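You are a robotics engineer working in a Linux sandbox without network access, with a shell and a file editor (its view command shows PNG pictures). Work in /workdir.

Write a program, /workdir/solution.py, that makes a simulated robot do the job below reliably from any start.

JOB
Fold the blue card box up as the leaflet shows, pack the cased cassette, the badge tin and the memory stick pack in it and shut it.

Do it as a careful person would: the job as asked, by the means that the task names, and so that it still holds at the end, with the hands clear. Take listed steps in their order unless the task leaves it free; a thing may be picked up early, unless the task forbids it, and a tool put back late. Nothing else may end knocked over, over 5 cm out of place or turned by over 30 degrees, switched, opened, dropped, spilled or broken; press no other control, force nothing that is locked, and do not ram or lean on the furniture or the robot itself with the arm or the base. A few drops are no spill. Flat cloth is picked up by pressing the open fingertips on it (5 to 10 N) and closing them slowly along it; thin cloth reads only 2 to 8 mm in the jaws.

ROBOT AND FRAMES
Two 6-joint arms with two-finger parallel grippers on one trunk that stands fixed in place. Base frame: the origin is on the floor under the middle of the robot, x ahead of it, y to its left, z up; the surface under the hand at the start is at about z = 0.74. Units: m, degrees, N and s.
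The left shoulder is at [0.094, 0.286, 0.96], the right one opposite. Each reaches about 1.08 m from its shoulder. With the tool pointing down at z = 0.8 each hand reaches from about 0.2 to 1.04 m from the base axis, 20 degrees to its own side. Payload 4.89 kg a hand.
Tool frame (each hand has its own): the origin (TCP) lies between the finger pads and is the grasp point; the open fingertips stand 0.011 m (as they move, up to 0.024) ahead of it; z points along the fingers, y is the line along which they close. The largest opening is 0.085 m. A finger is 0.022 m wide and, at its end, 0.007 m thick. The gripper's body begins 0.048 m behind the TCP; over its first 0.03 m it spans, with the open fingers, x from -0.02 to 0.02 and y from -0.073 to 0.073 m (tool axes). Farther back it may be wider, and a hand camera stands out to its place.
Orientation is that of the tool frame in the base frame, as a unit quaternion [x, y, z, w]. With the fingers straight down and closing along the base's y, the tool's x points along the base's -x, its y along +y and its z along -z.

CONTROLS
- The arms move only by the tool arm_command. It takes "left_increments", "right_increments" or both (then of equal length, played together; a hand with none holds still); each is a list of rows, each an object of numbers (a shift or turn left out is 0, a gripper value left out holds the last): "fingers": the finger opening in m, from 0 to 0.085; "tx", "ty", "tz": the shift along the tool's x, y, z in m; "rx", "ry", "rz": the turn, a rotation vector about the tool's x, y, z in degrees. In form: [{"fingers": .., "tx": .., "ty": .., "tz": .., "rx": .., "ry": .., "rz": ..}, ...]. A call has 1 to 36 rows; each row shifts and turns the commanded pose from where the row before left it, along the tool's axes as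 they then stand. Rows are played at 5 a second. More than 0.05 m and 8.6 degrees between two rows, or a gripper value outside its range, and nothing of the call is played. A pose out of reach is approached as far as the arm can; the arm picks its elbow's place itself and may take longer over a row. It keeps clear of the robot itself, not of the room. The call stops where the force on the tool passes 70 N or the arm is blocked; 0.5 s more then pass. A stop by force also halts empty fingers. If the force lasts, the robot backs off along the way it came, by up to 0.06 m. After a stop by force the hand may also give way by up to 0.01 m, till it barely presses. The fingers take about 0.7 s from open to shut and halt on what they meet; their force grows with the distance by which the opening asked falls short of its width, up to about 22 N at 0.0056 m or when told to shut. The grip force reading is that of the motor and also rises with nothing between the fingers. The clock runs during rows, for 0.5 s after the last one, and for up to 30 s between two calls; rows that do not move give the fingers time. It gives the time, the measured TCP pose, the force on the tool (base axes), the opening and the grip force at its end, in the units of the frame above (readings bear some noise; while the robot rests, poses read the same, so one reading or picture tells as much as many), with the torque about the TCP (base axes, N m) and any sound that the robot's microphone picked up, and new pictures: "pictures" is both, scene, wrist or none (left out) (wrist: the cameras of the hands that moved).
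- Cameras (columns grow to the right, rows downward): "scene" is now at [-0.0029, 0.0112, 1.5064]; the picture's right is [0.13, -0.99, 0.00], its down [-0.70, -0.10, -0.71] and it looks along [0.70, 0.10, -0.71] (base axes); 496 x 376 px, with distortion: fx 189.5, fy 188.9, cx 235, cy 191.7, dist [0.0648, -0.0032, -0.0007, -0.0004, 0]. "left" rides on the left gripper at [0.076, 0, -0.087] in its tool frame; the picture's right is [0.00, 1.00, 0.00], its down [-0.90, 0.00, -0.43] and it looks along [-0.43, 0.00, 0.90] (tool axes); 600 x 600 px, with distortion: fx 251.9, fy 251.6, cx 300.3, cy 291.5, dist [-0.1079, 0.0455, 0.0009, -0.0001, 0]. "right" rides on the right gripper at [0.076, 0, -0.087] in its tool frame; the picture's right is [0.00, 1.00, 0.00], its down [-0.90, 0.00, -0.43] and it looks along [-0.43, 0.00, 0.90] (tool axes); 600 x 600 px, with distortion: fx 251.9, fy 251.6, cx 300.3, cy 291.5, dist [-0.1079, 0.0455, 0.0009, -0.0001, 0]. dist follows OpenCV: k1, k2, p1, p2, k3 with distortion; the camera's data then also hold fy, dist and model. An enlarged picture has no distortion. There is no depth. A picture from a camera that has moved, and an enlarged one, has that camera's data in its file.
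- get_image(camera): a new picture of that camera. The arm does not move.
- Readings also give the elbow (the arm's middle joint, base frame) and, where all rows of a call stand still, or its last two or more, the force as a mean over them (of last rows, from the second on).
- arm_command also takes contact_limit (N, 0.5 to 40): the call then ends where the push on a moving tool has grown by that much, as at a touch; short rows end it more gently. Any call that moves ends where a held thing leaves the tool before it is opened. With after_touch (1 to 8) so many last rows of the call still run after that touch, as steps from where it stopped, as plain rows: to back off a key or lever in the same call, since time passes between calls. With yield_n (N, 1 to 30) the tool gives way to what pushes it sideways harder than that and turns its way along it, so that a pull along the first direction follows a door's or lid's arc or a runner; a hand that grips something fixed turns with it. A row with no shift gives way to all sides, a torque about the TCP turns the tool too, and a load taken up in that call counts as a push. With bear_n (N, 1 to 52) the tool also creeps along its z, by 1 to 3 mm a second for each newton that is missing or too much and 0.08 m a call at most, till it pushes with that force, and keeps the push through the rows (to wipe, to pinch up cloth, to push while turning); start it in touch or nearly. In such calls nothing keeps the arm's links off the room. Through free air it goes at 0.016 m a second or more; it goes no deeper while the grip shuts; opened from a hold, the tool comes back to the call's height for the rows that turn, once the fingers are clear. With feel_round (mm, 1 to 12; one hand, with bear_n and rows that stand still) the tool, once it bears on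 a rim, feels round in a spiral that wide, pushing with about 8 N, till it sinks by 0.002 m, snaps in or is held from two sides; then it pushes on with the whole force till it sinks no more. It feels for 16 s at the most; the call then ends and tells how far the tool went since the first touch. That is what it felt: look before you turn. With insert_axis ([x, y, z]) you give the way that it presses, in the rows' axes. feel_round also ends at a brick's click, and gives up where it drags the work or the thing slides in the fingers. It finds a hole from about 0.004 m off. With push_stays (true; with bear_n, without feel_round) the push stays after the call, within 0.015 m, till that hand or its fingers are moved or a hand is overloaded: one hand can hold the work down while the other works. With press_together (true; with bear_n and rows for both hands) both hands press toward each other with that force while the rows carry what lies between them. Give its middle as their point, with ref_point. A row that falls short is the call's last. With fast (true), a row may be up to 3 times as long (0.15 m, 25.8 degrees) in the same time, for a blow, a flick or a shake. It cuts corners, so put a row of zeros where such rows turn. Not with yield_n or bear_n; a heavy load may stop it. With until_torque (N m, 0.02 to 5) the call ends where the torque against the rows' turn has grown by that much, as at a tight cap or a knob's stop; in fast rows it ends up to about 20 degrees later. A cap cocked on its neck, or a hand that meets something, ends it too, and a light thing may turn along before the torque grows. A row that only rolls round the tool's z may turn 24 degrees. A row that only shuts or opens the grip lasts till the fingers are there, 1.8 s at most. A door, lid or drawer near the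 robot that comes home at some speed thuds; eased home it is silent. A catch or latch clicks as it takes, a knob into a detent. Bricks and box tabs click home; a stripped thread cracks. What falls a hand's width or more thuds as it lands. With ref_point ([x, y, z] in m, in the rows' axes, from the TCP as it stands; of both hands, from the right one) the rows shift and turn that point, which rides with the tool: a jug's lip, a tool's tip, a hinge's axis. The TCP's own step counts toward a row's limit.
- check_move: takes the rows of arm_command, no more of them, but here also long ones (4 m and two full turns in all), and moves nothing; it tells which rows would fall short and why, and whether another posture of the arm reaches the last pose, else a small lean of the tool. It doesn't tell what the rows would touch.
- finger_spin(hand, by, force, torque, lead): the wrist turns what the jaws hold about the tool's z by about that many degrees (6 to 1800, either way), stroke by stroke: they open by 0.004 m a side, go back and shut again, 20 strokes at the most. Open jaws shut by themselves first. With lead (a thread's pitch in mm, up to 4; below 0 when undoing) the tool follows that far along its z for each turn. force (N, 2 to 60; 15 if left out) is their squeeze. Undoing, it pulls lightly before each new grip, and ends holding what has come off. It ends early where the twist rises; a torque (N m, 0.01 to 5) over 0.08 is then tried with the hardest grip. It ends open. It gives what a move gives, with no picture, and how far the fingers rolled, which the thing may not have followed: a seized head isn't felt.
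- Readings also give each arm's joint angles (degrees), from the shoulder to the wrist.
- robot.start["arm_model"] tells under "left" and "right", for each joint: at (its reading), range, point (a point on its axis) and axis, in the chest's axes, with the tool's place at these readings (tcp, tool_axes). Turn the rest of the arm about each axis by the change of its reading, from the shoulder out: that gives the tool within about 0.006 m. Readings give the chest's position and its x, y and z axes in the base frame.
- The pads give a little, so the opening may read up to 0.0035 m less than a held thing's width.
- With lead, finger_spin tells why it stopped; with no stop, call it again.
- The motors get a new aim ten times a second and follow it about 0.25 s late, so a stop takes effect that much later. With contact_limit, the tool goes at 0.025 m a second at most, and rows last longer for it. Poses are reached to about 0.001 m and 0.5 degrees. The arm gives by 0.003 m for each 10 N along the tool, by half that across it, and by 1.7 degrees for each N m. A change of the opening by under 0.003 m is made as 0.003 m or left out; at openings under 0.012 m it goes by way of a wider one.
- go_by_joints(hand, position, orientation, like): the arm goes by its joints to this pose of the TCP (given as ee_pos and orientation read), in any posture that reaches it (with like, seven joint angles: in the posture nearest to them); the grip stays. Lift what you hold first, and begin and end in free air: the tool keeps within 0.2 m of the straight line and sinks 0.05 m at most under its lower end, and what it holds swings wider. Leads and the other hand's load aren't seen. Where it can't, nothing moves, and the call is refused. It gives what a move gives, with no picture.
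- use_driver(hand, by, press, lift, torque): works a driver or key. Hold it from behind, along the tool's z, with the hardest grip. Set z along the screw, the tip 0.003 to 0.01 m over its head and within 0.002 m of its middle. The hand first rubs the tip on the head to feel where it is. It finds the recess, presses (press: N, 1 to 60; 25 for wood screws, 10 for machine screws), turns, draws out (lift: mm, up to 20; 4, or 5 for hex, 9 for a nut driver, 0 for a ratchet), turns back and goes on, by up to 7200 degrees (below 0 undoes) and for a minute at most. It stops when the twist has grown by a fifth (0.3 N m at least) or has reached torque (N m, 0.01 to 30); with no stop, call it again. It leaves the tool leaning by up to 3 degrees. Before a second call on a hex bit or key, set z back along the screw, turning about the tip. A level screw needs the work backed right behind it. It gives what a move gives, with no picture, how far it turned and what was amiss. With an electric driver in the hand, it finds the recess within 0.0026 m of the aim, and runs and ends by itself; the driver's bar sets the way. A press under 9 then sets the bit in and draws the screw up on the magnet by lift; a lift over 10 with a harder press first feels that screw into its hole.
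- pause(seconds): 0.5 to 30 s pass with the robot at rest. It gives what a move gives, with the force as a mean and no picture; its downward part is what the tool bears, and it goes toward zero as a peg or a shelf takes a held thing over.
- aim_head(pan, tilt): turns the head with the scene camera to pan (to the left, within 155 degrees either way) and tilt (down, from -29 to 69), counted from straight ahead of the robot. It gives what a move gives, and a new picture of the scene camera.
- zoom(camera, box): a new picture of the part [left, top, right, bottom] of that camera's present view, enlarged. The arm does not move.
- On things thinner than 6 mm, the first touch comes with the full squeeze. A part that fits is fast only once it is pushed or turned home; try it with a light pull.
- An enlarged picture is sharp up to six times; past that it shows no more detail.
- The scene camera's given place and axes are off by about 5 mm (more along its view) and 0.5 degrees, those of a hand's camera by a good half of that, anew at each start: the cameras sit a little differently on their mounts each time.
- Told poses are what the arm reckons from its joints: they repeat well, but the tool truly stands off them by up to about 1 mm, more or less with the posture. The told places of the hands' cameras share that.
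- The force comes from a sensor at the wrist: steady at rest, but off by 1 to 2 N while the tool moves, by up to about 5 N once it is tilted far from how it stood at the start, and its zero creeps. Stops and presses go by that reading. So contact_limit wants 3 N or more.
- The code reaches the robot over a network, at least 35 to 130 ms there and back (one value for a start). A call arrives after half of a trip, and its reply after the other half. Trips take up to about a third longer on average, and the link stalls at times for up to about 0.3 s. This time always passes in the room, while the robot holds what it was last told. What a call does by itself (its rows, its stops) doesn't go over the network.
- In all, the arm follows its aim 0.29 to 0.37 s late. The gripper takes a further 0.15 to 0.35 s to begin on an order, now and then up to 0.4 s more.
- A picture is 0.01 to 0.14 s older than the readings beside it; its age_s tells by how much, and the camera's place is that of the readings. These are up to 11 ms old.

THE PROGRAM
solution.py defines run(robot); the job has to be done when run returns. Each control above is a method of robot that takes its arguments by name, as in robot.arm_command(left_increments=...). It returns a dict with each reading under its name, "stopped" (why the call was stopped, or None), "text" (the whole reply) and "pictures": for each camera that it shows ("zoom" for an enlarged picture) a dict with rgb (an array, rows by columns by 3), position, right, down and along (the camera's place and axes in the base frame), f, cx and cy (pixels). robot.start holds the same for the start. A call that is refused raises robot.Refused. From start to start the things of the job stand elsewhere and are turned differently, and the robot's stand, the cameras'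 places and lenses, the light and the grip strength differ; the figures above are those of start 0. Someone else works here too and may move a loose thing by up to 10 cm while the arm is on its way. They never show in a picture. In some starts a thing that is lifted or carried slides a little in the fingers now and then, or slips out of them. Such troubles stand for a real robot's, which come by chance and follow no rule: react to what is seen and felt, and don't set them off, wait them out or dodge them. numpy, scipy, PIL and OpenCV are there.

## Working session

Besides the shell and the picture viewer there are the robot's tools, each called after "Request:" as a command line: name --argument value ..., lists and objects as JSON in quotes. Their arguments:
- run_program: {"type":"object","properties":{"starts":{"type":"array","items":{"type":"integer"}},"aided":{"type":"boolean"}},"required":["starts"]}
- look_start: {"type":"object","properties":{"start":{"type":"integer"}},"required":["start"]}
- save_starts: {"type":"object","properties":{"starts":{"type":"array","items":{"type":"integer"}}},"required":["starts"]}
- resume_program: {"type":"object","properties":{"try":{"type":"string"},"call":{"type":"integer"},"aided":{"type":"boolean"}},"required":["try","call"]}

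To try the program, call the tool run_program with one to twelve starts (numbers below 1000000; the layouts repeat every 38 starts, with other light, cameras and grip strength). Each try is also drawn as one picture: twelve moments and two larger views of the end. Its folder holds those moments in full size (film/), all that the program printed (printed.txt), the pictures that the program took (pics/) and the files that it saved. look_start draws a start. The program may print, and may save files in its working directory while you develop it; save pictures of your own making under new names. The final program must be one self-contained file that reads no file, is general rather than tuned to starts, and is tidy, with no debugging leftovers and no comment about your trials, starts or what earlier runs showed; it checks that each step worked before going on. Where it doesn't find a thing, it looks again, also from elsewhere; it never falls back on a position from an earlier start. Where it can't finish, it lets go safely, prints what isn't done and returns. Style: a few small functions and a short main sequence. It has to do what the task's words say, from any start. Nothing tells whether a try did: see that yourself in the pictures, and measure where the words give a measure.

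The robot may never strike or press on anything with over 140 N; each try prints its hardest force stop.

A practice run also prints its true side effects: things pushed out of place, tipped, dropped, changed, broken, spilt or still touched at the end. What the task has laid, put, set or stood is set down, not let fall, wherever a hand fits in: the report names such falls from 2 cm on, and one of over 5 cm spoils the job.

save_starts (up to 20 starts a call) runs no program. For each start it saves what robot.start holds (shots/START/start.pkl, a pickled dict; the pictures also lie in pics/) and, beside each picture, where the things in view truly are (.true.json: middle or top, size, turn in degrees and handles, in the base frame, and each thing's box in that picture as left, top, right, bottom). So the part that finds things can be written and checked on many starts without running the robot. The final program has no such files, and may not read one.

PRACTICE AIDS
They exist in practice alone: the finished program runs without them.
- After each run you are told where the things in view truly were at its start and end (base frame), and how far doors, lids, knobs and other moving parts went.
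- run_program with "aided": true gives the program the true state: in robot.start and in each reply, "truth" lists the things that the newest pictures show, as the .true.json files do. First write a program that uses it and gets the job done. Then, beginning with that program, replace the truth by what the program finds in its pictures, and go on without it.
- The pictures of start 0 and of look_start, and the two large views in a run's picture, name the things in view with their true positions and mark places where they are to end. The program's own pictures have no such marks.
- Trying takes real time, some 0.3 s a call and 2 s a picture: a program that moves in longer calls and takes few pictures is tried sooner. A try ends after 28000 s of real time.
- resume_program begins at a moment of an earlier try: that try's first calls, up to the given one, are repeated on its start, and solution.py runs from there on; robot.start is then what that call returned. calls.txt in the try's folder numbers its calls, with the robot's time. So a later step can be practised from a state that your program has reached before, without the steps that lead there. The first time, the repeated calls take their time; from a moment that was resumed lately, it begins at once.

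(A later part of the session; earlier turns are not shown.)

```bash
cd /workdir; cat src/a_core.py src/b_model.py
```

```text
"""Fold the blue card box, pack the cassette, the badge tin and the memory stick pack, and shut it.

Lengths are in mm and angles in degrees. The box's frame has its origin on the table under the
middle of the base, with u to the right and v toward the lid. Card springs back, so every crease
is bent past its goal, held there, and then measured with the scene camera.
"""
import re
from collections import namedtuple

import cv2
import numpy as np
from scipy.optimize import least_squares
from scipy.spatial.transform import Rotation

X, Y, Z = np.eye(3)
LEFT, RIGHT = -1, 1
NAME = {LEFT: 'left', RIGHT: 'right'}
CARD = 3.0                       # thickness of the card
WIDE = 85                        # the jaws' largest opening
FINGER = 10.3                    # half the width of a finger
STIFFNESS = 3.3                  # N for each mm that a pressing hand is overdriven, at the most

Pose = namedtuple('Pose', 'position rotation opening', defaults=(None, None, None))


class Trouble(Exception):
    """A step cannot be finished."""


# ------------------------------------------------------------------ geometry

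def cos(angle):
    return np.cos(np.radians(angle))


def sin(angle):
    return np.sin(np.radians(angle))


def unit(vector):
    return vector / np.linalg.norm(vector, axis=-1, keepdims=True)


def turn(axis, angle):
    return Rotation.from_rotvec(np.multiply(axis, angle), degrees=True).as_matrix()


def nearest(angle, reference, period=360):
    return reference + (angle - reference + period / 2) % period - period / 2


def attitude(spin=0, lean=0, toward=0):
    """Fingers down, the hand's back leaning toward an azimuth (0: +u, 90: +v).

    At spin 0 the jaws close along u and the camera is on the -v side; at +90 it is on the +u side.
    """
    return turn(turn(Z, toward) @ Y, lean) @ turn(Z, spin + 90) @ np.diag([-1.0, 1, -1])


def finger_reach(opening):
    """How far the fingertips stand ahead of the tool point at this opening."""
    return np.sqrt(57.15 ** 2 - (opening / 2 - 5.5) ** 2) - 32.6


class Frame:
    """A level frame on the table."""

    def __init__(self, origin, yaw):
        self.origin, self.yaw, self.axes = np.array(origin, float), yaw, turn(Z, yaw)

    def point(self, u, v, z=0):
        return self.origin + self.axes @ [u, v, z]

    def local(self, point):
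        return (point - self.origin) @ self.axes

    def tip(self, u, v, z, held, opening=0, shaped=None):
        """The pose that puts the fingertips (as they stand at the opening `shaped`) at u, v, z."""
        rotation = self.axes @ held
        reach = finger_reach(opening if shaped is None else shaped)
        return Pose(self.point(u, v, z) - rotation[:, 2] * reach, rotation, opening)


def raised(pose, height):
    return pose._replace(position=pose.position + Z * height)


def abreast(pose, start, end):
    """The pose on the line from start to end that is nearest to this one."""
    way = end.position - start.position
    share = (pose.position - start.position) @ way / (way @ way + 1e-9)
    swing = Rotation.from_matrix(end.rotation @ start.rotation.T).as_rotvec(degrees=True)
    return Pose(start.position + share * way, turn(swing, np.clip(share, -1, 1)) @ start.rotation)


# ------------------------------------------------------------------ arms

class Arms:
    """Drives the hands through absolute poses and keeps the robot's last reply."""

    def __init__(self, robot):
        self.robot, self.reply, self.heard = robot, robot.start, ''
        self.take_stock()

    def take_stock(self):
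        self.aim = {hand: self.pose(hand) for hand in NAME}

    def pose(self, hand):
        return Pose(1000 * np.array(self.reply[NAME[hand] + '_ee_pos']),
                    Rotation.from_quat(self.reply[NAME[hand] + '_orientation']).as_matrix())

    def force(self, hand):
        return np.array(self.reply[NAME[hand] + '_wrist_force'])

    def opening(self, hand):
        return 1000 * self.reply[NAME[hand] + '_width']

    def fingertip(self, hand):
        position, rotation, _ = self.pose(hand)
        return position + rotation[:, 2] * finger_reach(self.opening(hand))

    def note(self, reply):
        self.reply = reply
        self.heard += ''.join(line for line in reply['text'].splitlines() if line.startswith('heard'))

    def wait(self, seconds):
        self.note(self.robot.pause(seconds=seconds))

    def grip(self, hand, opening):
        self.move({hand: [Pose(opening=opening)] * 3})

    def push(self, hand, pose, way, force):
        """From the free pose where the hand is, on to `pose` and along `way` until it pushes with this force."""
        zero, depth = self.force(hand), 0
        for _ in range(6):
            missing = force + (self.force(hand) - zero) @ way
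            if missing < 0.07 * force:
                break
            depth = min(depth + missing / STIFFNESS, 26)
            self.move({hand: pose._replace(position=pose.position + way * depth)}, step=3)
        return missing < 0.3 * force

    def press(self, hand, pose, force):
        """Come down on what lies under `pose` and bear on it."""
        self.move({hand: raised(pose, 9)})
        if not self.push(hand, pose, -Z, force):
            raise Trouble('nothing was felt under the %s hand' % NAME[hand])

    def lift(self, hand, height, step=15):
        """Raise the fingertips to a height in the base frame."""
        rise = height - self.aim[hand].position[2] - self.aim[hand].rotation[2, 2] * finger_reach(self.opening(hand))
        if rise > 1:
            self.move({hand: raised(self.aim[hand], rise)._replace(opening=None)}, step=step)

    def rows(self, paths, step, twist):
        """Split the hands' waypoints into rows of equal number that are short enough."""
        rows, at = {hand: [] for hand in paths}, dict(self.aim)
        for i in range(max(map(len, paths.values()))):
            legs = {}
            for hand, path in paths.items():
                goal = path[i] if i < len(path) else Pose()
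                shift = 0 * Z if goal.position is None else goal.position - at[hand].position
                swing = 0 * Z if goal.rotation is None else Rotation.from_matrix(
                    goal.rotation @ at[hand].rotation.T).as_rotvec(degrees=True)
                legs[hand] = shift, swing, goal.opening
            count = int(np.ceil(max(max(np.linalg.norm(shift) / step, np.linalg.norm(swing) / twist, 0.5)
                                    for shift, swing, _ in legs.values()) - 1e-6))
            for hand, (shift, swing, opening) in legs.items():
                rows[hand] += [Pose(at[hand].position + shift * k, turn(swing, k) @ at[hand].rotation, opening)
                               for k in np.arange(1, count + 1) / count]
                at[hand] = rows[hand][-1]
        return rows

    def increments(self, hand, poses):
        result, at = [], self.aim[hand]
        for pose in poses:
            shift = (pose.position - at.position) @ at.rotation / 1000
            swing = Rotation.from_matrix(at.rotation.T @ pose.rotation).as_rotvec(degrees=True)
            result.append(dict(zip(('tx', 'ty', 'tz', 'rx', 'ry', 'rz'), map(float, [*shift, *swing]))))
            if pose.opening is not None:
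                result[-1]['fingers'] = float(np.clip(pose.opening, 0, WIDE)) / 1000
            at = pose
        return result

    def move(self, paths, step=40, twist=8, limit=None, carrying=False):
        """Move through the waypoints. Gives 'touch' at the force limit, 'lost' if the load goes, else None."""
        paths = {hand: [path] if isinstance(path, Pose) else list(path) for hand, path in paths.items()}
        rows, restarts = self.rows(paths, step, twist), 0
        options = {'contact_limit': limit} if limit else {}
        while any(rows.values()):
            now = {hand: poses[:36] for hand, poses in rows.items()}
            self.note(self.robot.arm_command(pictures='none', **options, **{
                NAME[hand] + '_increments': self.increments(hand, poses) for hand, poses in now.items()}))
            stop, aim = self.reply['stopped'], self.aim
            if not stop:
                for hand, poses in now.items():
                    aim[hand], rows[hand] = poses[-1], rows[hand][36:]
                    if (NAME[hand] + ' hand out of reach' in self.reply['text']
                            and np.linalg.norm(self.pose(hand).position - poses[-1].position) > 4):
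                        aim[hand] = self.pose(hand)
                continue
            done = int(re.search(r'row (\d+)|$', stop)[1] or 1) - 1
            self.take_stock()
            if "row's line" in stop:
                for hand, poses in now.items():
                    self.aim[hand] = abreast(self.aim[hand], ([aim[hand]] + poses)[done], poses[done])
                return 'touch'
            if 'held thing left' not in stop:
                raise Trouble('an arm was stopped: ' + stop)
            if carrying:
                return 'lost'
            # Card that slides out from between open jaws also ends a call: go on from there.
            restarts += 1
            if restarts > 40:
                raise Trouble('an arm keeps being stopped: ' + stop)
            rows = self.rows({hand: rows[hand][done:] if hand in rows else [aim[hand]] for hand in NAME}, 40, 8)
        return None


# ------------------------------------------------------------------ the blank, as the leaflet draws it

def both_ways(half):
    """A panel that is symmetric about v, from its right half; its first edge is its hinge."""
    return [(-half[0][0], half[0][1])] + half + [(-u, v) for u, v in half[:0:-1]]


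def blank_panels():
    """For each panel its parent and its flat outline, which begins with the hinge."""
    panels = {
        'base': (None, both_ways([(96.5, -76.5), (96.5, 76.5)])),
        'front wall': ('base', both_ways([(98.7, -76.5), (98.7, -122)])),
        'wall top': ('front wall', both_ways([(94.5, -122), (94.5, -128.3)])),
        'inner wall': ('wall top', both_ways([(94.5, -128.3), (91.5, -172.5)])),
        'back wall': ('base', both_ways([(97.5, 76.5), (97.5, 122.3)])),
        'lid': ('back wall', both_ways([(93.3, 122.3), (93.3, 265.5)])),
        'flap': ('lid', both_ways([(87.7, 265.5), (77, 303.3)]))}
    for s, name in NAME.items():
        for part, parent, outline in (
                ('side', 'base', [(96.5, -73.5), (96.5, 73.5), (142, 73.5), (142, -73.5)]),
                ('front ear', name + ' side',
                 [(100.5, -73.5), (140.7, -73.5), (140.7, -112), (130.5, -132.5), (100.5, -132.5)]),
                ('back ear', name + ' side',
                 [(100.5, 73.5), (140.7, 73.5), (140.7, 105), (130.5, 125.5), (100.5, 125.5)]),
                ('wing', 'lid', [(93.3, 128), (93.3, 259), (130.3, 245), (130.3, 169), (125, 158),
                                 (117, 144), (108, 135), (100, 130)])):
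            panels[f'{name} {part}'] = parent, [(s * u, v) for u, v in outline]
    return {name: (parent, np.array([(u, v, CARD / 2) for u, v in outline]))
            for name, (parent, outline) in panels.items()}


def outward(outline):
    """The outward normals of a convex outline's edges."""
    normals = unit(np.cross(np.roll(outline, -1, 0) - outline, Z))
    return normals * np.sign(normals[0] @ (outline[0] - outline.mean(0)))


def within(name, points):
    return (points @ NORMALS[name].T < (PANELS[name][1] * NORMALS[name]).sum(1)).all(1)


def border_samples():
    """Points along every panel's border: panel, place, outward normal, and whether it is a cut edge."""
    samples = [(name, a + (b - a) * t, normal) for name, (_, outline) in PANELS.items()
               for a, b, normal in zip(outline, np.roll(outline, -1, 0), NORMALS[name])
               for t in np.linspace(0, 1, int(np.linalg.norm(b - a) / 5) + 2)[1:-1]]
    names, points, normals = map(np.array, zip(*samples))
    cut = ~np.any([within(name, points + normals) for name in PANELS], 0)
    return names, points + 0.7 * normals * ~cut[:, None], normals, cut


PANELS = blank_panels()
NORMALS = {name: outward(outline) for name, (_, outline) in PANELS.items()}
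OWNER, BORDER, BORDER_NORMAL, IS_CUT = border_samples()
MIDDLE = 65                      # v of the flat blank's middle
RIM = 47.5                       # height of the folded walls


def placements(box):
    """Each panel's rotation and shift, for a box given by x, y, z, yaw and its crease angles.

    'base' is the tray's tilt about the back crease; like 'back wall' it counts from the table.
    """
    def hinged(parent, pivot, rotation):
        return parent[0] @ rotation, parent[1] + parent[0] @ (pivot - rotation @ pivot)

    level = turn(Z, box['yaw']), np.array([box['x'], box['y'], box['z']])
    placed = {'base': hinged(level, PANELS['back wall'][1][0], turn(X, -box['base']))}
    for name, (parent, outline) in PANELS.items():
        if parent:
            placed[name] = hinged(level if name == 'back wall' else placed[parent], outline[0],
                                  turn(np.cross(Z, NORMALS[name][0]), box[name]))
    return placed


def carried_by(name):
    """A panel and those that swing with it."""
    return [name] + [other for child, (parent, _) in PANELS.items()
                     if parent == name and child != 'back wall' for other in carried_by(child)]


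def panel_corners(box):
    return [PANELS[name][1] @ rotation.T + shift for name, (rotation, shift) in placements(box).items()]


def first_hit(placed, eye, points):
    """How far before each point the line of sight from the eye meets card (-inf: nowhere)."""
    before = np.full(len(points), -np.inf)
    for name, (rotation, shift) in placed.items():
        start, rays = (eye - shift) @ rotation, unit(points - eye) @ rotation
        length = (CARD / 2 + np.sign(start[2] - CARD / 2) * CARD / 2 - start[2]) / (rays[:, 2] + 1e-12)
        hit = within(name, start + rays * length[:, None])
        before[hit] = np.maximum(before, np.linalg.norm(points - eye, axis=1) - length)[hit]
    return before
```

```bash
cd /workdir; cat src/f_start.py src/z_main.py
```

```text
# ------------------------------------------------------------------ bringing the blank before the robot

SIDES_BACK = 135                 # the base's middle behind the table's edge while sides and ears are folded


def survey(bench):
    """find the blank and the table"""
    bench.stand_off()
    bench.aim_head(5, 50)
    bench.search_box(350, range(0, 360, 3))
    bench.look()
    over = bench.square(bench.box['x'], bench.box['y'])
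    bench.arms.move({LEFT: over.tip(0, 0, HOVER, attitude(-90))})
    bench.arms.move({LEFT: over.tip(0, 0, 40, attitude(-90))})
    if not bench.arms.move({LEFT: over.tip(0, 0, -40, attitude(-90))}, step=2, limit=4):
        raise Trouble('the table was not felt')
    bench.box['z'] = bench.arms.fingertip(LEFT)[2] - CARD
    bench.calibrate()
    bench.stand_off()
    bench.find_edge()
    ys = bench.clutter()[:, 1]
    bench.right_limit = ys[ys < bench.frame.point(0, MIDDLE)[1] - 100].max(initial=-600)


def working_y(bench):
    return max(-115, bench.right_limit + 190)


def turning_room(bench):
    """The y about which the blank's middle can turn to lie square, and how far left it then sweeps."""
    outline = np.vstack([outline for _, outline in PANELS.values()]) - MIDDLE * Y
    ys = np.array([outline @ turn(Z, yaw)[1] for yaw in np.linspace(bench.box['yaw'], -90, 20)])
    pivot = max(working_y(bench), bench.right_limit + 10 - ys.min())
    return pivot, pivot + ys.max()


def make_room(bench):
    """move the things to pack out of the way"""
    for _ in range(8):
        bench.look()
        swept = max(turning_room(bench)[1], np.vstack(panel_corners(bench.box))[:, 1].max()) + 15
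        moved = False
        for later, name in zip((2, 1, 0), STANCES):
            thing = bench.locate(name)
            line = max(swept, working_y(bench) + (300 if thing.size[2] > 40 else 205))
            half = (thing.size[0] * abs(sin(thing.yaw)) + thing.size[1] * abs(cos(thing.yaw))) / 2
            if thing.place[1] - half < line:
                bench.stand_off()
                least = max(swept, working_y(bench) + 205) + 45
                spot = free_spot(bench, bench.clutter(), max(least, line + 45), least + 90 * later)
                put_aside(bench, bench.seen_from_above(name, thing.place) or bench.locate(name), spot)
                moved = True
        if not moved:
            return
    raise Trouble('the things to pack could not be moved out of the way')


def drag(bench, shift, swing):
    """One stroke with fingertips pressed on the blank. They slip on it, so they go farther than it does."""
    frame, arms = bench.frame, bench.arms
    middle, left = frame.point(0, MIDDLE), np.sign(sin(frame.yaw + swing / 2))
    spots = {LEFT: frame.point(50 * left, -35), RIGHT: frame.point(-45 * left, 165)} if swing else {LEFT: frame.origin}

    def pose(hand, share, z):
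        place = middle + share * shift / 0.85 + turn(Z, share * swing / 0.75) @ (spots[hand] - middle)
        return Frame(place, -90).tip(0, 0, z, attitude(90 * hand, 12, 90 - 90 * hand), 40)

    arms.move({hand: [pose(hand, 0, 120), pose(hand, 0, 14)] for hand in spots})
    arms.move({hand: pose(hand, 0, -1) for hand in spots}, step=4)
    shares = np.linspace(0, 1, int(np.linalg.norm(shift) / 20 + abs(swing) / 7) + 2)[1:]
    arms.move({hand: [pose(hand, share, -1) for share in shares] for hand in spots})
    bench.box['yaw'] += swing
    bench.box['x'], bench.box['y'], _ = middle + shift - bench.frame.axes @ Y * MIDDLE


def find_dragged(bench):
    bench.step_aside()
    bench.search_box(60, bench.box['yaw'] + np.arange(-24, 25, 2))
    bench.look()


def free_blank(bench):
    """draw the blank out from under the cloth beside it"""
    arms = bench.arms
    for _ in range(3):
        bench.look()
        bench.stand_off()
        points = np.array([bench.spot(x, y) for x, y in bench.clutter()])
        covered = points[np.any([within(name, bench.frame.local(points)) for name in PANELS], 0)]
        if len(covered) < 12:
            return
        corner = Frame(covered.mean(0), -90)
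        pinch = corner.tip(0, 0, CARD + 2, attitude(90, 10, 0), 70, 0)
        arms.move({RIGHT: [raised(pinch, 120), raised(pinch, 45)]})
        arms.move({RIGHT: pinch}, step=5, limit=12)
        arms.grip(RIGHT, 0)
        arms.move({RIGHT: corner.tip(25, 0, 45, attitude(90, 10, 0))}, step=5)
        drag(bench, Y * (covered[:, 1].max() + 20 - np.vstack(panel_corners(bench.box))[:, 1].min()), 0)
        arms.move({RIGHT: pinch._replace(opening=None)}, step=5, limit=5)
        arms.grip(RIGHT, WIDE)
        find_dragged(bench)
    raise Trouble('the blank does not come out from under the cloth')


def bring_blank(bench):
    """lay the blank square before the robot"""
    bench.look()
    for _ in range(40):
        swing = -90 - bench.box['yaw']
        shift = (bench.spot(bench.edge + SIDES_BACK + MIDDLE, turning_room(bench)[0])
                 - bench.frame.point(0, MIDDLE))
        distance = np.linalg.norm(shift)
        if distance < 20 and abs(swing) < 8:
            return bench.calibrate()
        if distance > 45 or abs(swing) < 8:
            drag(bench, shift * min(1, 110 / distance), 0)
        else:
            drag(bench, shift, np.clip(swing, -30, 30))
        find_dragged(bench)
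    raise Trouble('the blank does not follow the fingers')


# ------------------------------------------------------------------ the job

STEPS = (survey, make_room, bring_blank, fold_sides, fold_ears, crease_inner_wall, fold_front,
         fold_back, fold_lid_flaps, pack_things, shut_lid)


def let_go(bench):
    """Set down what the left hand may hold, loosen both grips and take the hands away."""
    arms = bench.arms
    arms.take_stock()
    if arms.opening(LEFT) > 10 and arms.reply['left_gripper_force'] > 10:
        arms.move({LEFT: raised(arms.aim[LEFT], bench.box['z'] - arms.fingertip(LEFT)[2])}, step=2, limit=4)
    for hand in NAME:
        arms.grip(hand, arms.opening(hand) + 12)
    bench.stand_off()


def run(robot):
    bench, to_do = Bench(robot), list(STEPS)
    try:
        while to_do:
            to_do[0](bench)
            print('Done: ' + to_do.pop(0).__doc__)
    except (Trouble, robot.Refused) as trouble:
        print('Stopped, because %s. Not done: %s.' % (trouble, '; '.join(step.__doc__ for step in to_do)))
    try:
        let_go(bench)
    except (Trouble, robot.Refused) as trouble:
        print('The hands are not clear, because %s.' % trouble)
```

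```bash
cd /workdir; cat src/c_vision.py src/d_bench.py
```

```text
# ------------------------------------------------------------------ pictures

BROWN = np.float32([0.26, -0.42])                # about the table's log red/green and log blue/green


class View:
    """A picture, its camera, and the correction for the way that camera sits on its mount.

    Its tint tells how much redder and how much bluer each pixel is than the brown table.
    """

    def __init__(self, picture, camera, mounts):
        self.picture, self.camera, self.mounts = picture, camera, mounts
        self.rgb = cv2.GaussianBlur(picture['rgb'].astype(np.float32), (0, 0), 0.7)
        self.axes = np.array([picture['right'], picture['down'], picture['along']])
        self.eye = 1000 * np.array(picture['position']) + mounts[camera][:3] @ self.axes
        red, green, blue = np.moveaxis(self.rgb + 6, -1, 0)
        self.tint = np.dstack([np.log(red / green), np.log(blue / green)])
        pixels = self.project(np.mgrid[520:950:6, -600:700:6, 740:741].reshape(3, 1, -1).T)
        samples = sample(np.dstack([self.tint, red]), pixels)
        brown = (np.linalg.norm(samples[..., :2] - BROWN, axis=2) < 0.25) & (np.abs(samples[..., 2] - 145) < 105)
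        if camera != 'scene':
            brown &= pixels[..., 1] < picture['cy']              # the gripper fills the lower half
        self.tint -= np.median(samples[brown, :2], 0) if brown.sum() > 30 else BROWN

    def project(self, points, mount=None):
        mount = self.mounts[self.camera] if mount is None else mount
        picture = self.picture
        seen = ((points - 1000 * np.array(picture['position'])) @ self.axes.T - mount[:3]) @ turn(mount[3:], 0.1)
        x, y = np.moveaxis(seen[..., :2] / np.maximum(seen[..., 2:], 1), -1, 0)
        if picture.get('dist') is not None:
            k1, k2, p1, p2, k3 = picture['dist']
            r = x * x + y * y
            gain = 1 + r * (k1 + r * (k2 + r * k3))
            x, y = (x * gain + 2 * p1 * x * y + p2 * (r + 2 * x * x),
                    y * gain + 2 * p2 * x * y + p1 * (r + 2 * y * y))
        return np.stack([picture['f'] * x + picture['cx'], picture.get('fy', picture['f']) * y + picture['cy']], -1)

    def top_view(self, image, xs, ys, z):
        """An image of this view, resampled on a level grid (rows: x, columns: y)."""
        return sample(image, self.project(np.stack(np.broadcast_arrays(xs[:, None], ys, z), -1)))

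    def blue(self):
        redder, bluer = np.moveaxis(self.tint, -1, 0)
        return ramp(bluer - redder, 0.55, 0.75) * ramp(bluer, 0.25, 0.35) * ramp(self.rgb[..., 0], 245, 225)

    def off_table(self):
        """The tint against the table close by, which changes with the light on it."""
        def blur(image):
            small = cv2.resize(image, None, fx=0.2, fy=0.2, interpolation=cv2.INTER_AREA)
            return cv2.resize(cv2.GaussianBlur(small, (0, 0), 5), image.shape[1::-1]).reshape(image.shape)

        table_tint = np.zeros(2, np.float32)
        for _ in range(2):
            table = np.float32(np.linalg.norm(self.tint - table_tint, axis=2) < 0.13)
            table = cv2.erode(table, np.ones((3, 3)))[..., None]
            table_tint = (blur(self.tint * table) + 0.03 * table_tint) / (blur(table) + 0.03)
        return np.moveaxis(self.tint - table_tint, -1, 0)


def sample(image, pixels):
    pixels = np.clip(pixels, -10, 5000).astype(np.float32)
    return cv2.remap(image.astype(np.float32), pixels[..., 0], pixels[..., 1], cv2.INTER_LINEAR)


def ramp(value, low, high):
    return np.clip((value - low) / (high - low), 0, 1)


def match(view, evidence, solids, around, reach, yaws, cell):
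    """Slide the silhouette of convex solids over the table; gives the best score, place and yaw.

    `evidence` has two layers: what should fill the silhouette, and what should not lie round it.
    """
    def shadow(solid):
        rays = around + solid - view.eye
        return ((view.eye + rays * ((around[2] - view.eye[2]) / rays[:, 2:]) - around) / cell)[:, 1::-1]

    shadows = {yaw: [shadow(solid @ turn(Z, yaw).T) for solid in solids] for yaw in yaws}
    border, span = int(np.ceil(8 / cell)), int(reach / cell)
    half = int(max(np.abs(points).max() for parts in shadows.values() for points in parts)) + border + 2
    steps = cell * np.arange(-half - span, half + span + 1)
    top = view.top_view(evidence, around[0] + steps, around[1] + steps, around[2])
    best = -np.inf, around, 0
    for yaw, parts in shadows.items():
        stamp = np.zeros((2 * half + 1, 2 * half + 1), np.uint8)
        for points in parts:
            cv2.fillConvexPoly(stamp, cv2.convexHull(np.int32(16 * (points + half))), 1, shift=4)
        ring = cv2.dilate(stamp, cv2.getStructuringElement(cv2.MORPH_ELLIPSE, (2 * border + 1,) * 2)) - stamp
        kernel = np.dstack([stamp / stamp.sum(), -(ring / ring.sum())]).astype(np.float32)
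        scores = cv2.matchTemplate(top, kernel, cv2.TM_CCORR)
        _, score, _, (column, row) = cv2.minMaxLoc(scores)
        if score > best[0]:
            best = score, around + cell * np.array([row - span, column - span, 0]), yaw
    return best


def border_points(placed, chosen, faces):
    """Where the chosen border samples lie, on the inner (+1) or the outer (-1) face of the card."""
    points = BORDER[chosen] + faces[:, None] * Z * CARD / 2
    for name, (rotation, shift) in placed.items():
        own = OWNER[chosen] == name
        points[own] = points[own] @ rotation.T + shift
    return points


def find_edges(view, box, reach):
    """Pair the model's visible blue borders with borders in the picture, up to `reach` pixels off.

    Gives the samples' indices, their faces, their normals in the picture, the pixels found and
    how far off these are (inf: none found).
    """
    placed = placements(box)
    rotations = np.array([placed[name][0] for name in OWNER])
    out, up = np.einsum('nij,nj->ni', rotations, BORDER_NORMAL), rotations[:, :, 2]
    sight = unit(view.eye - border_points(placed, slice(None), np.zeros(len(OWNER))))
    facing = (sight * up).sum(1)
    points = border_points(placed, slice(None), np.sign(facing))
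    pixels = view.project(points)
    along = unit(view.project(points + np.cross(out, up)) - pixels)
    normals = along[:, ::-1] * [1, -1]
    normals *= np.sign(((view.project(points + out) - pixels) * normals).sum(1))[:, None]
    shows_cut = IS_CUT & ((sight * out).sum(1) > 0.45)
    chosen = np.flatnonzero(
        (np.abs(facing) > 0.12) & (first_hit(placed, view.eye, points - out) < 2)
        & (shows_cut & (first_hit(placed, view.eye, points + 1.5 * out) < 1)
           | np.isinf(first_hit(placed, view.eye, points + 3.5 * out)))
        & (np.abs(pixels / view.rgb.shape[1::-1] - 0.5) < 0.49).all(1))
    if not len(chosen):
        return chosen, facing[chosen], normals[chosen], pixels[chosen], facing[chosen]
    pixels, normals, along = pixels[chosen], normals[chosen], along[chosen]
    offsets = np.arange(-reach - 1.5, reach + 1.6, 0.25)
    line = pixels[:, None] + offsets[:, None] * normals[:, None]
    layers = np.dstack([view.rgb[..., 2] - view.rgb[..., 0], view.blue()])
    profile = np.mean([sample(layers, line + k * along[:, None]) for k in (-2, -1, 0, 1, 2)], 0)
    drop = (profile[:, 3:-9, 0] - profile[:, 9:-3, 0]) * (profile[:, :-12, 1] > 0.5) * (profile[:, 12:, 1] < 0.6)
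    best = np.argmax(drop / (1 + (offsets[6:-6] / (2 * reach)) ** 2), 1)
    off = offsets[6:-6][best]
    found = (drop.max(1) > 6) & (np.abs(off) < reach)
    return chosen, np.sign(facing[chosen]), normals, pixels + off[:, None] * normals, np.where(found, off, np.inf)


def agreement(view, box, panels=PANELS):
    """Of these panels' borders that should show: how many do, and how many there are."""
    chosen, _, _, _, off = find_edges(view, box, 3)
    off = off[np.isin(OWNER[chosen], list(panels))]
    return np.exp(-(off / 1.5) ** 2).sum(), len(off)


def best_angle(view, box, name):
    """The angle of a crease at which the panels that it carries agree best with the picture."""
    def score(angle):
        shown, due = agreement(view, {**box, name: angle}, carried_by(name))
        return shown - 0.4 * due - abs(angle - box[name]) / 20

    return max(np.arange(-15.0, 126, 1.5), key=score)


def fit(views, box, spread, reaches=(8, 4, 3, 3)):
    """Refine the box's values (and cameras' mounts) named in `spread`, which tells how far off each may be."""
    values = {**box, **views[0].mounts}
    prior = np.hstack([values[key] for key in spread])
    scale = np.hstack([np.broadcast_to(spread[key], np.shape(values[key])) for key in spread])
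    ends = np.cumsum([np.size(values[key]) for key in spread])

    def unpack(vector):
        return {**values, **{key: part if len(part) > 1 else part[0]
                             for key, part in zip(spread, np.split(vector, ends))}}

    def misfit(vector):
        trial = unpack(vector)
        placed = placements(trial)
        return np.hstack([((view.project(border_points(placed, chosen, faces), trial[view.camera]) - pixels)
                           * normals).sum(1) for view, (chosen, faces, normals, pixels) in zip(views, pairs)]
                         + [(vector - prior) / scale])

    vector = prior
    for reach in reaches:
        pairs = [[part[np.isfinite(edges[-1])] for part in edges[:-1]]
                 for edges in (find_edges(view, values, reach) for view in views)]
        vector = least_squares(misfit, vector, loss='cauchy', f_scale=reach / 4, x_scale=scale, max_nfev=8).x
        values = unpack(vector)
        views[0].mounts.update({camera: values[camera] for camera in views[0].mounts})
    return {key: values[key] for key in box}


# The things to pack, each with the ways it may lie: length, width (between the jaws) and height.
CASSETTE, TIN, PACK = 'cased cassette', 'badge tin', 'memory stick pack'
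STANCES = {CASSETTE: [(109, 17, 70), (109, 70, 17)], TIN: [(51, 51, 18)], PACK: [(78, 34, 17), (78, 17, 34)]}
Thing = namedtuple('Thing', 'score name size place yaw')


def thing_evidence(view, name):
    """Where a thing's colours show: the cassette red, the tin grey, the pack yellow, and all white in glare."""
    redder, bluer = view.off_table()
    other = 1 - np.maximum(view.blue(), ramp(-redder, 0.4, 0.5))
    foreign = ramp(np.hypot(redder, bluer), 0.08, 0.16) * other
    pale = ramp(bluer, 0.06, 0.14) * other
    if name == CASSETTE:
        own = np.maximum(ramp(redder, 0.12, 0.28), pale * ramp(view.rgb[..., 0], 130, 170))
    elif name == TIN:
        own = pale * ramp(-redder, 0.04, 0.1)
    else:
        own = np.max([ramp(-redder, 0.04, 0.1) * ramp(-0.5 * redder - bluer, 0, 0.06),
                      ramp(-redder - bluer, 0.15, 0.3), foreign * ramp(view.rgb[..., 1], 225, 240)], 0) * other
    return np.dstack([own, np.maximum(1.2 * own, 0.4 * foreign)])


def thing_solid(name, size):
    """What shows in a thing's colours: only the top of the tin, whose side mirrors the table."""
    length, width, height = size
    if name == TIN:
        return np.array([(length / 2 * cos(a), width / 2 * sin(a), height) for a in range(0, 360, 15)])
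    return np.array([(u * length / 2, v * width / 2, z) for u in (-1, 1) for v in (-1, 1)
                     for z in (0, height)])


def find_thing(view, name, places, reach, fine):
    """The best match of a thing near each of these places, the best of them first."""
    evidence, found = thing_evidence(view, name), []
    for size in STANCES[name]:
        solids = [thing_solid(name, size)]
        for place in places:
            score, place, yaw = match(view, evidence, solids, place, reach, [0] if name == TIN else range(0, 180, 10), 3)
            for span in (6, 2, 1) if fine else ():
                yaws = [0] if name == TIN else yaw + np.arange(-span, span + 1)
                score, place, yaw = match(view, evidence, solids, place, 6 + span, yaws, 0.75)
            found.append(Thing(score, name, size, place, nearest(yaw, -10, 180)))
    return sorted(found, key=lambda thing: -thing.score)


# ------------------------------------------------------------------ what is known, and looking

PLACE = {'x': 10, 'y': 10, 'yaw': 5}
HOVER = 140                      # fingertips' height for moving about and looking down


class Bench:
    """The robot, and what it has found out about the table, the box and the things to pack."""

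    def __init__(self, robot):
        self.robot, self.arms = robot, Arms(robot)
        self.mounts = {'scene': np.zeros(6), 'left': np.zeros(6)}
        self.box = {'x': 650.0, 'y': -50.0, 'z': 740.0, 'yaw': -90.0, **dict.fromkeys(PANELS, 0.0)}
        self.scene = self.edge = self.right_limit = None
        self.last_seen = {}
        self.slack = {**PLACE, 'scene': (1, 1, 12, 1, 1, 1)}     # what a measurement may change, and how far

    @property
    def frame(self):
        return Frame([self.box['x'], self.box['y'], self.box['z']], self.box['yaw'])

    def spot(self, x, y):
        return np.array([x, y, self.box['z']])

    def square(self, x, y):
        """The frame of a box that stands at x, y, square to the table with its lid away from the robot."""
        return Frame(self.spot(x, y), -90)

    def aim_head(self, pan, tilt):
        self.scene = View(self.robot.aim_head(pan=pan, tilt=tilt)['pictures']['scene'], 'scene', self.mounts)

    def close_up(self, points, margin):
        """An enlarged picture of the scene camera that holds these points."""
        size = np.array(self.scene.rgb.shape[1::-1])
        pixels = self.scene.project(np.vstack([np.vstack(points) + margin * way for way in (X, -X, Y, -Y)]))
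        span = size * np.clip((np.ptp(pixels, axis=0) / size).max(), 0.125, 1)
        corner = np.clip((pixels.min(0) + pixels.max(0) - span) / 2, 0, size - span)
        reply = self.robot.zoom(camera='scene', box=[int(round(c)) for c in (*corner, *(corner + span))])
        return View(reply['pictures']['zoom'], 'scene', self.mounts)

    def overview(self):
        return self.close_up([self.spot(self.edge or 450, -450), self.spot(self.edge or 450, 650),
                              self.spot(1000, 0)], 30)

    def hand_view(self):
        return View(self.robot.get_image(camera='left')['pictures']['left'], 'left', self.mounts)

    def rise(self):
        for hand in NAME:
            self.arms.lift(hand, self.box['z'] + HOVER - 20, 25)

    def stand_off(self):
        """Both hands back and to the sides, so that the whole table shows."""
        self.rise()
        self.arms.move({hand: self.square(300, 0).tip(500 * hand, 0, 300, attitude(0), WIDE) for hand in NAME})
        self.arms.take_stock()

    def step_aside(self):
        """Both hands up and either side of the box."""
        self.rise()
        ys = np.vstack(panel_corners(self.box))[:, 1]
        self.arms.move({hand: self.square(max(self.box['x'], 520), y).tip(130 * hand, 0, 170, attitude(90 * hand))
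                        for hand, y in ((LEFT, ys.max()), (RIGHT, ys.min()))})
        self.arms.take_stock()

    def search_box(self, reach, yaws):
        """Find the box anew by its blue silhouette."""
        view = self.overview()
        solids = panel_corners({**self.box, 'x': 0, 'y': 0, 'z': 0, 'yaw': 0})
        place = self.frame.origin
        for span in (reach, 30):
            _, place, yaw = match(view, np.dstack([view.blue()] * 2), solids, place, span, yaws, 4)
        self.box.update(x=place[0], y=place[1], yaw=nearest(float(yaw), -150))

    def measure(self, creases, reaches):
        view = self.close_up(panel_corners(self.box), 25)
        box = fit([view], self.box, self.slack, reaches)
        for name in creases:
            box[name] = best_angle(view, box, name)
        box = fit([view], box, {**self.slack, **dict.fromkeys(creases, 5)}, (4, 3, 3))
        shown, due = agreement(view, box)
        if shown > 0.45 * due:
            self.box = box
        return shown > 0.45 * due

    def look(self, *creases):
        """Measure where the box is, and these creases. If it does not show there, look for it again."""
        self.step_aside()
        if self.measure(creases, (12, 6, 4)):
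            return
        for pan, tilt in ((5, 50), (-8, 44), (5, 50)):
            self.stand_off()
            self.aim_head(pan, tilt)
            self.search_box(350, range(0, 360, 3))
            if self.measure(creases, (16, 10, 6, 4)):
                return
        raise Trouble('the box is not to be seen in the shape that it should have')

    def calibrate(self):
        """Tie the cameras to the arms: the hand looks at the flat blank from three sides."""
        for _ in range(3):
            self.look()
            self.arms.move({RIGHT: self.square(450, -550).tip(0, 0, 200, attitude(90))})
            views, before = [self.close_up(panel_corners(self.box), 25)], dict(self.mounts)
            for spin in (-90, 0, 90):
                self.arms.move({LEFT: self.square(self.box['x'], self.box['y']).tip(0, 0, 130, attitude(spin), WIDE)})
                views.append(self.hand_view())
            self.arms.move({LEFT: self.square(self.box['x'], self.box['y']).tip(-150, 0, 150, attitude(0))})
            box = fit(views, self.box, {**PLACE, 'scene': 5, 'left': 3}, (16, 10, 6, 4, 3, 3))
            if all(shown > 0.45 * due for shown, due in (agreement(view, box) for view in views)):
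                self.box, self.slack = box, PLACE
                return
            self.mounts.update(before)
        raise Trouble('the cameras do not agree on where the blank lies')

    def find_edge(self):
        """The table's front edge: the upper of the two steps in colour that its face makes."""
        view = self.close_up([self.spot(x, self.box['y'] + y) for x in (350, 620) for y in (-330, 330)], 0)
        xs, ys = np.arange(350.0, 620), self.box['y'] + np.arange(-330.0, 330, 3)
        top = np.log(view.top_view(view.rgb, xs, ys, self.box['z']) + 6)
        steps = np.linalg.norm(np.median(top[4:] - top[:-4], 1), axis=1)
        peaks = [i for i in range(3, len(steps) - 3) if steps[i] == steps[i - 3:i + 4].max() > 0.4 * steps.max()]
        if steps.max() < 0.15 or not peaks:
            raise Trouble("the table's edge is not to be seen")
        self.edge = xs[max(i for i in peaks if i < steps.argmax() + 25) + 2]

    def clutter(self, dark=0):
        """Points of the table, 5 mm apart, where something other than the blank shows, or where it is this dark."""
        view = self.overview()
        xs, ys = self.edge + np.arange(10.0, 440, 5), np.arange(-600.0, 750, 5)
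        foreign = (np.hypot(*view.off_table()) > 0.14) & (cv2.dilate(view.blue(), np.ones((5, 5))) < 0.9)
        foreign, light = (view.top_view(image, xs, ys, self.box['z']) for image in (foreign, view.rgb[..., 0]))
        taken = np.uint8((foreign > 0.5) | (light < dark * np.median(light)))
        rows, columns = np.nonzero(cv2.morphologyEx(taken, cv2.MORPH_OPEN, np.ones((3, 3))))
        return np.column_stack([xs[rows], ys[columns]])

    def hover(self, place, height=HOVER):
        """The left hand over a place, or as near to that as it reaches, with its camera looking at it."""
        place = place - unit(place - shoulder(place)) * max(0, np.linalg.norm(place - shoulder(place)) - 850)
        self.arms.lift(LEFT, self.box['z'] + height - 20, 25)
        self.arms.move({LEFT: Frame(place, -90).tip(0, 0, height, attitude(0), WIDE)})

    def seen_from_above(self, name, place, reach=30):
        self.hover(place)
        thing = find_thing(self.hand_view(), name, [place], reach, True)[0]
        if thing.score < (0.69 if thing.size[1] > 60 else 0.6):     # any broad red thing half fits a flat cassette
            return None
        self.last_seen[name] = thing.place
        return thing

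    def locate(self, name):
        """Find a thing with the scene camera and confirm it with the hand's; the hand stays above it."""
        expected = self.last_seen.get(name, self.frame.origin)
        tiles = [self.spot(self.edge + x, y) for x in (60, 210, 360) for y in range(-300, 700, 150)]
        for _ in range(2):
            self.stand_off()
            found = find_thing(self.overview(), name, tiles, 85, False)
            found.sort(key=lambda thing: np.linalg.norm(thing.place - expected) / 2500 - thing.score)
            tried = []
            for guess in found:
                if len(tried) < 3 and guess.score > 0.2 and all(np.linalg.norm(guess.place - p) > 40 for p in tried):
                    tried.append(guess.place)
                    thing = self.seen_from_above(name, guess.place) or self.seen_from_above(name, guess.place, 110)
                    if thing:
                        return thing
        for place in sorted(tiles, key=lambda place: np.linalg.norm(place - expected))[:12]:
            thing = self.seen_from_above(name, place, 85)
            if thing:
                return thing
        raise Trouble('the %s is not to be seen' % name)


def shoulder(place):
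    """Where the left arm's first axis passes the height of a place."""
    return np.array([60, 420, place[2]])
```

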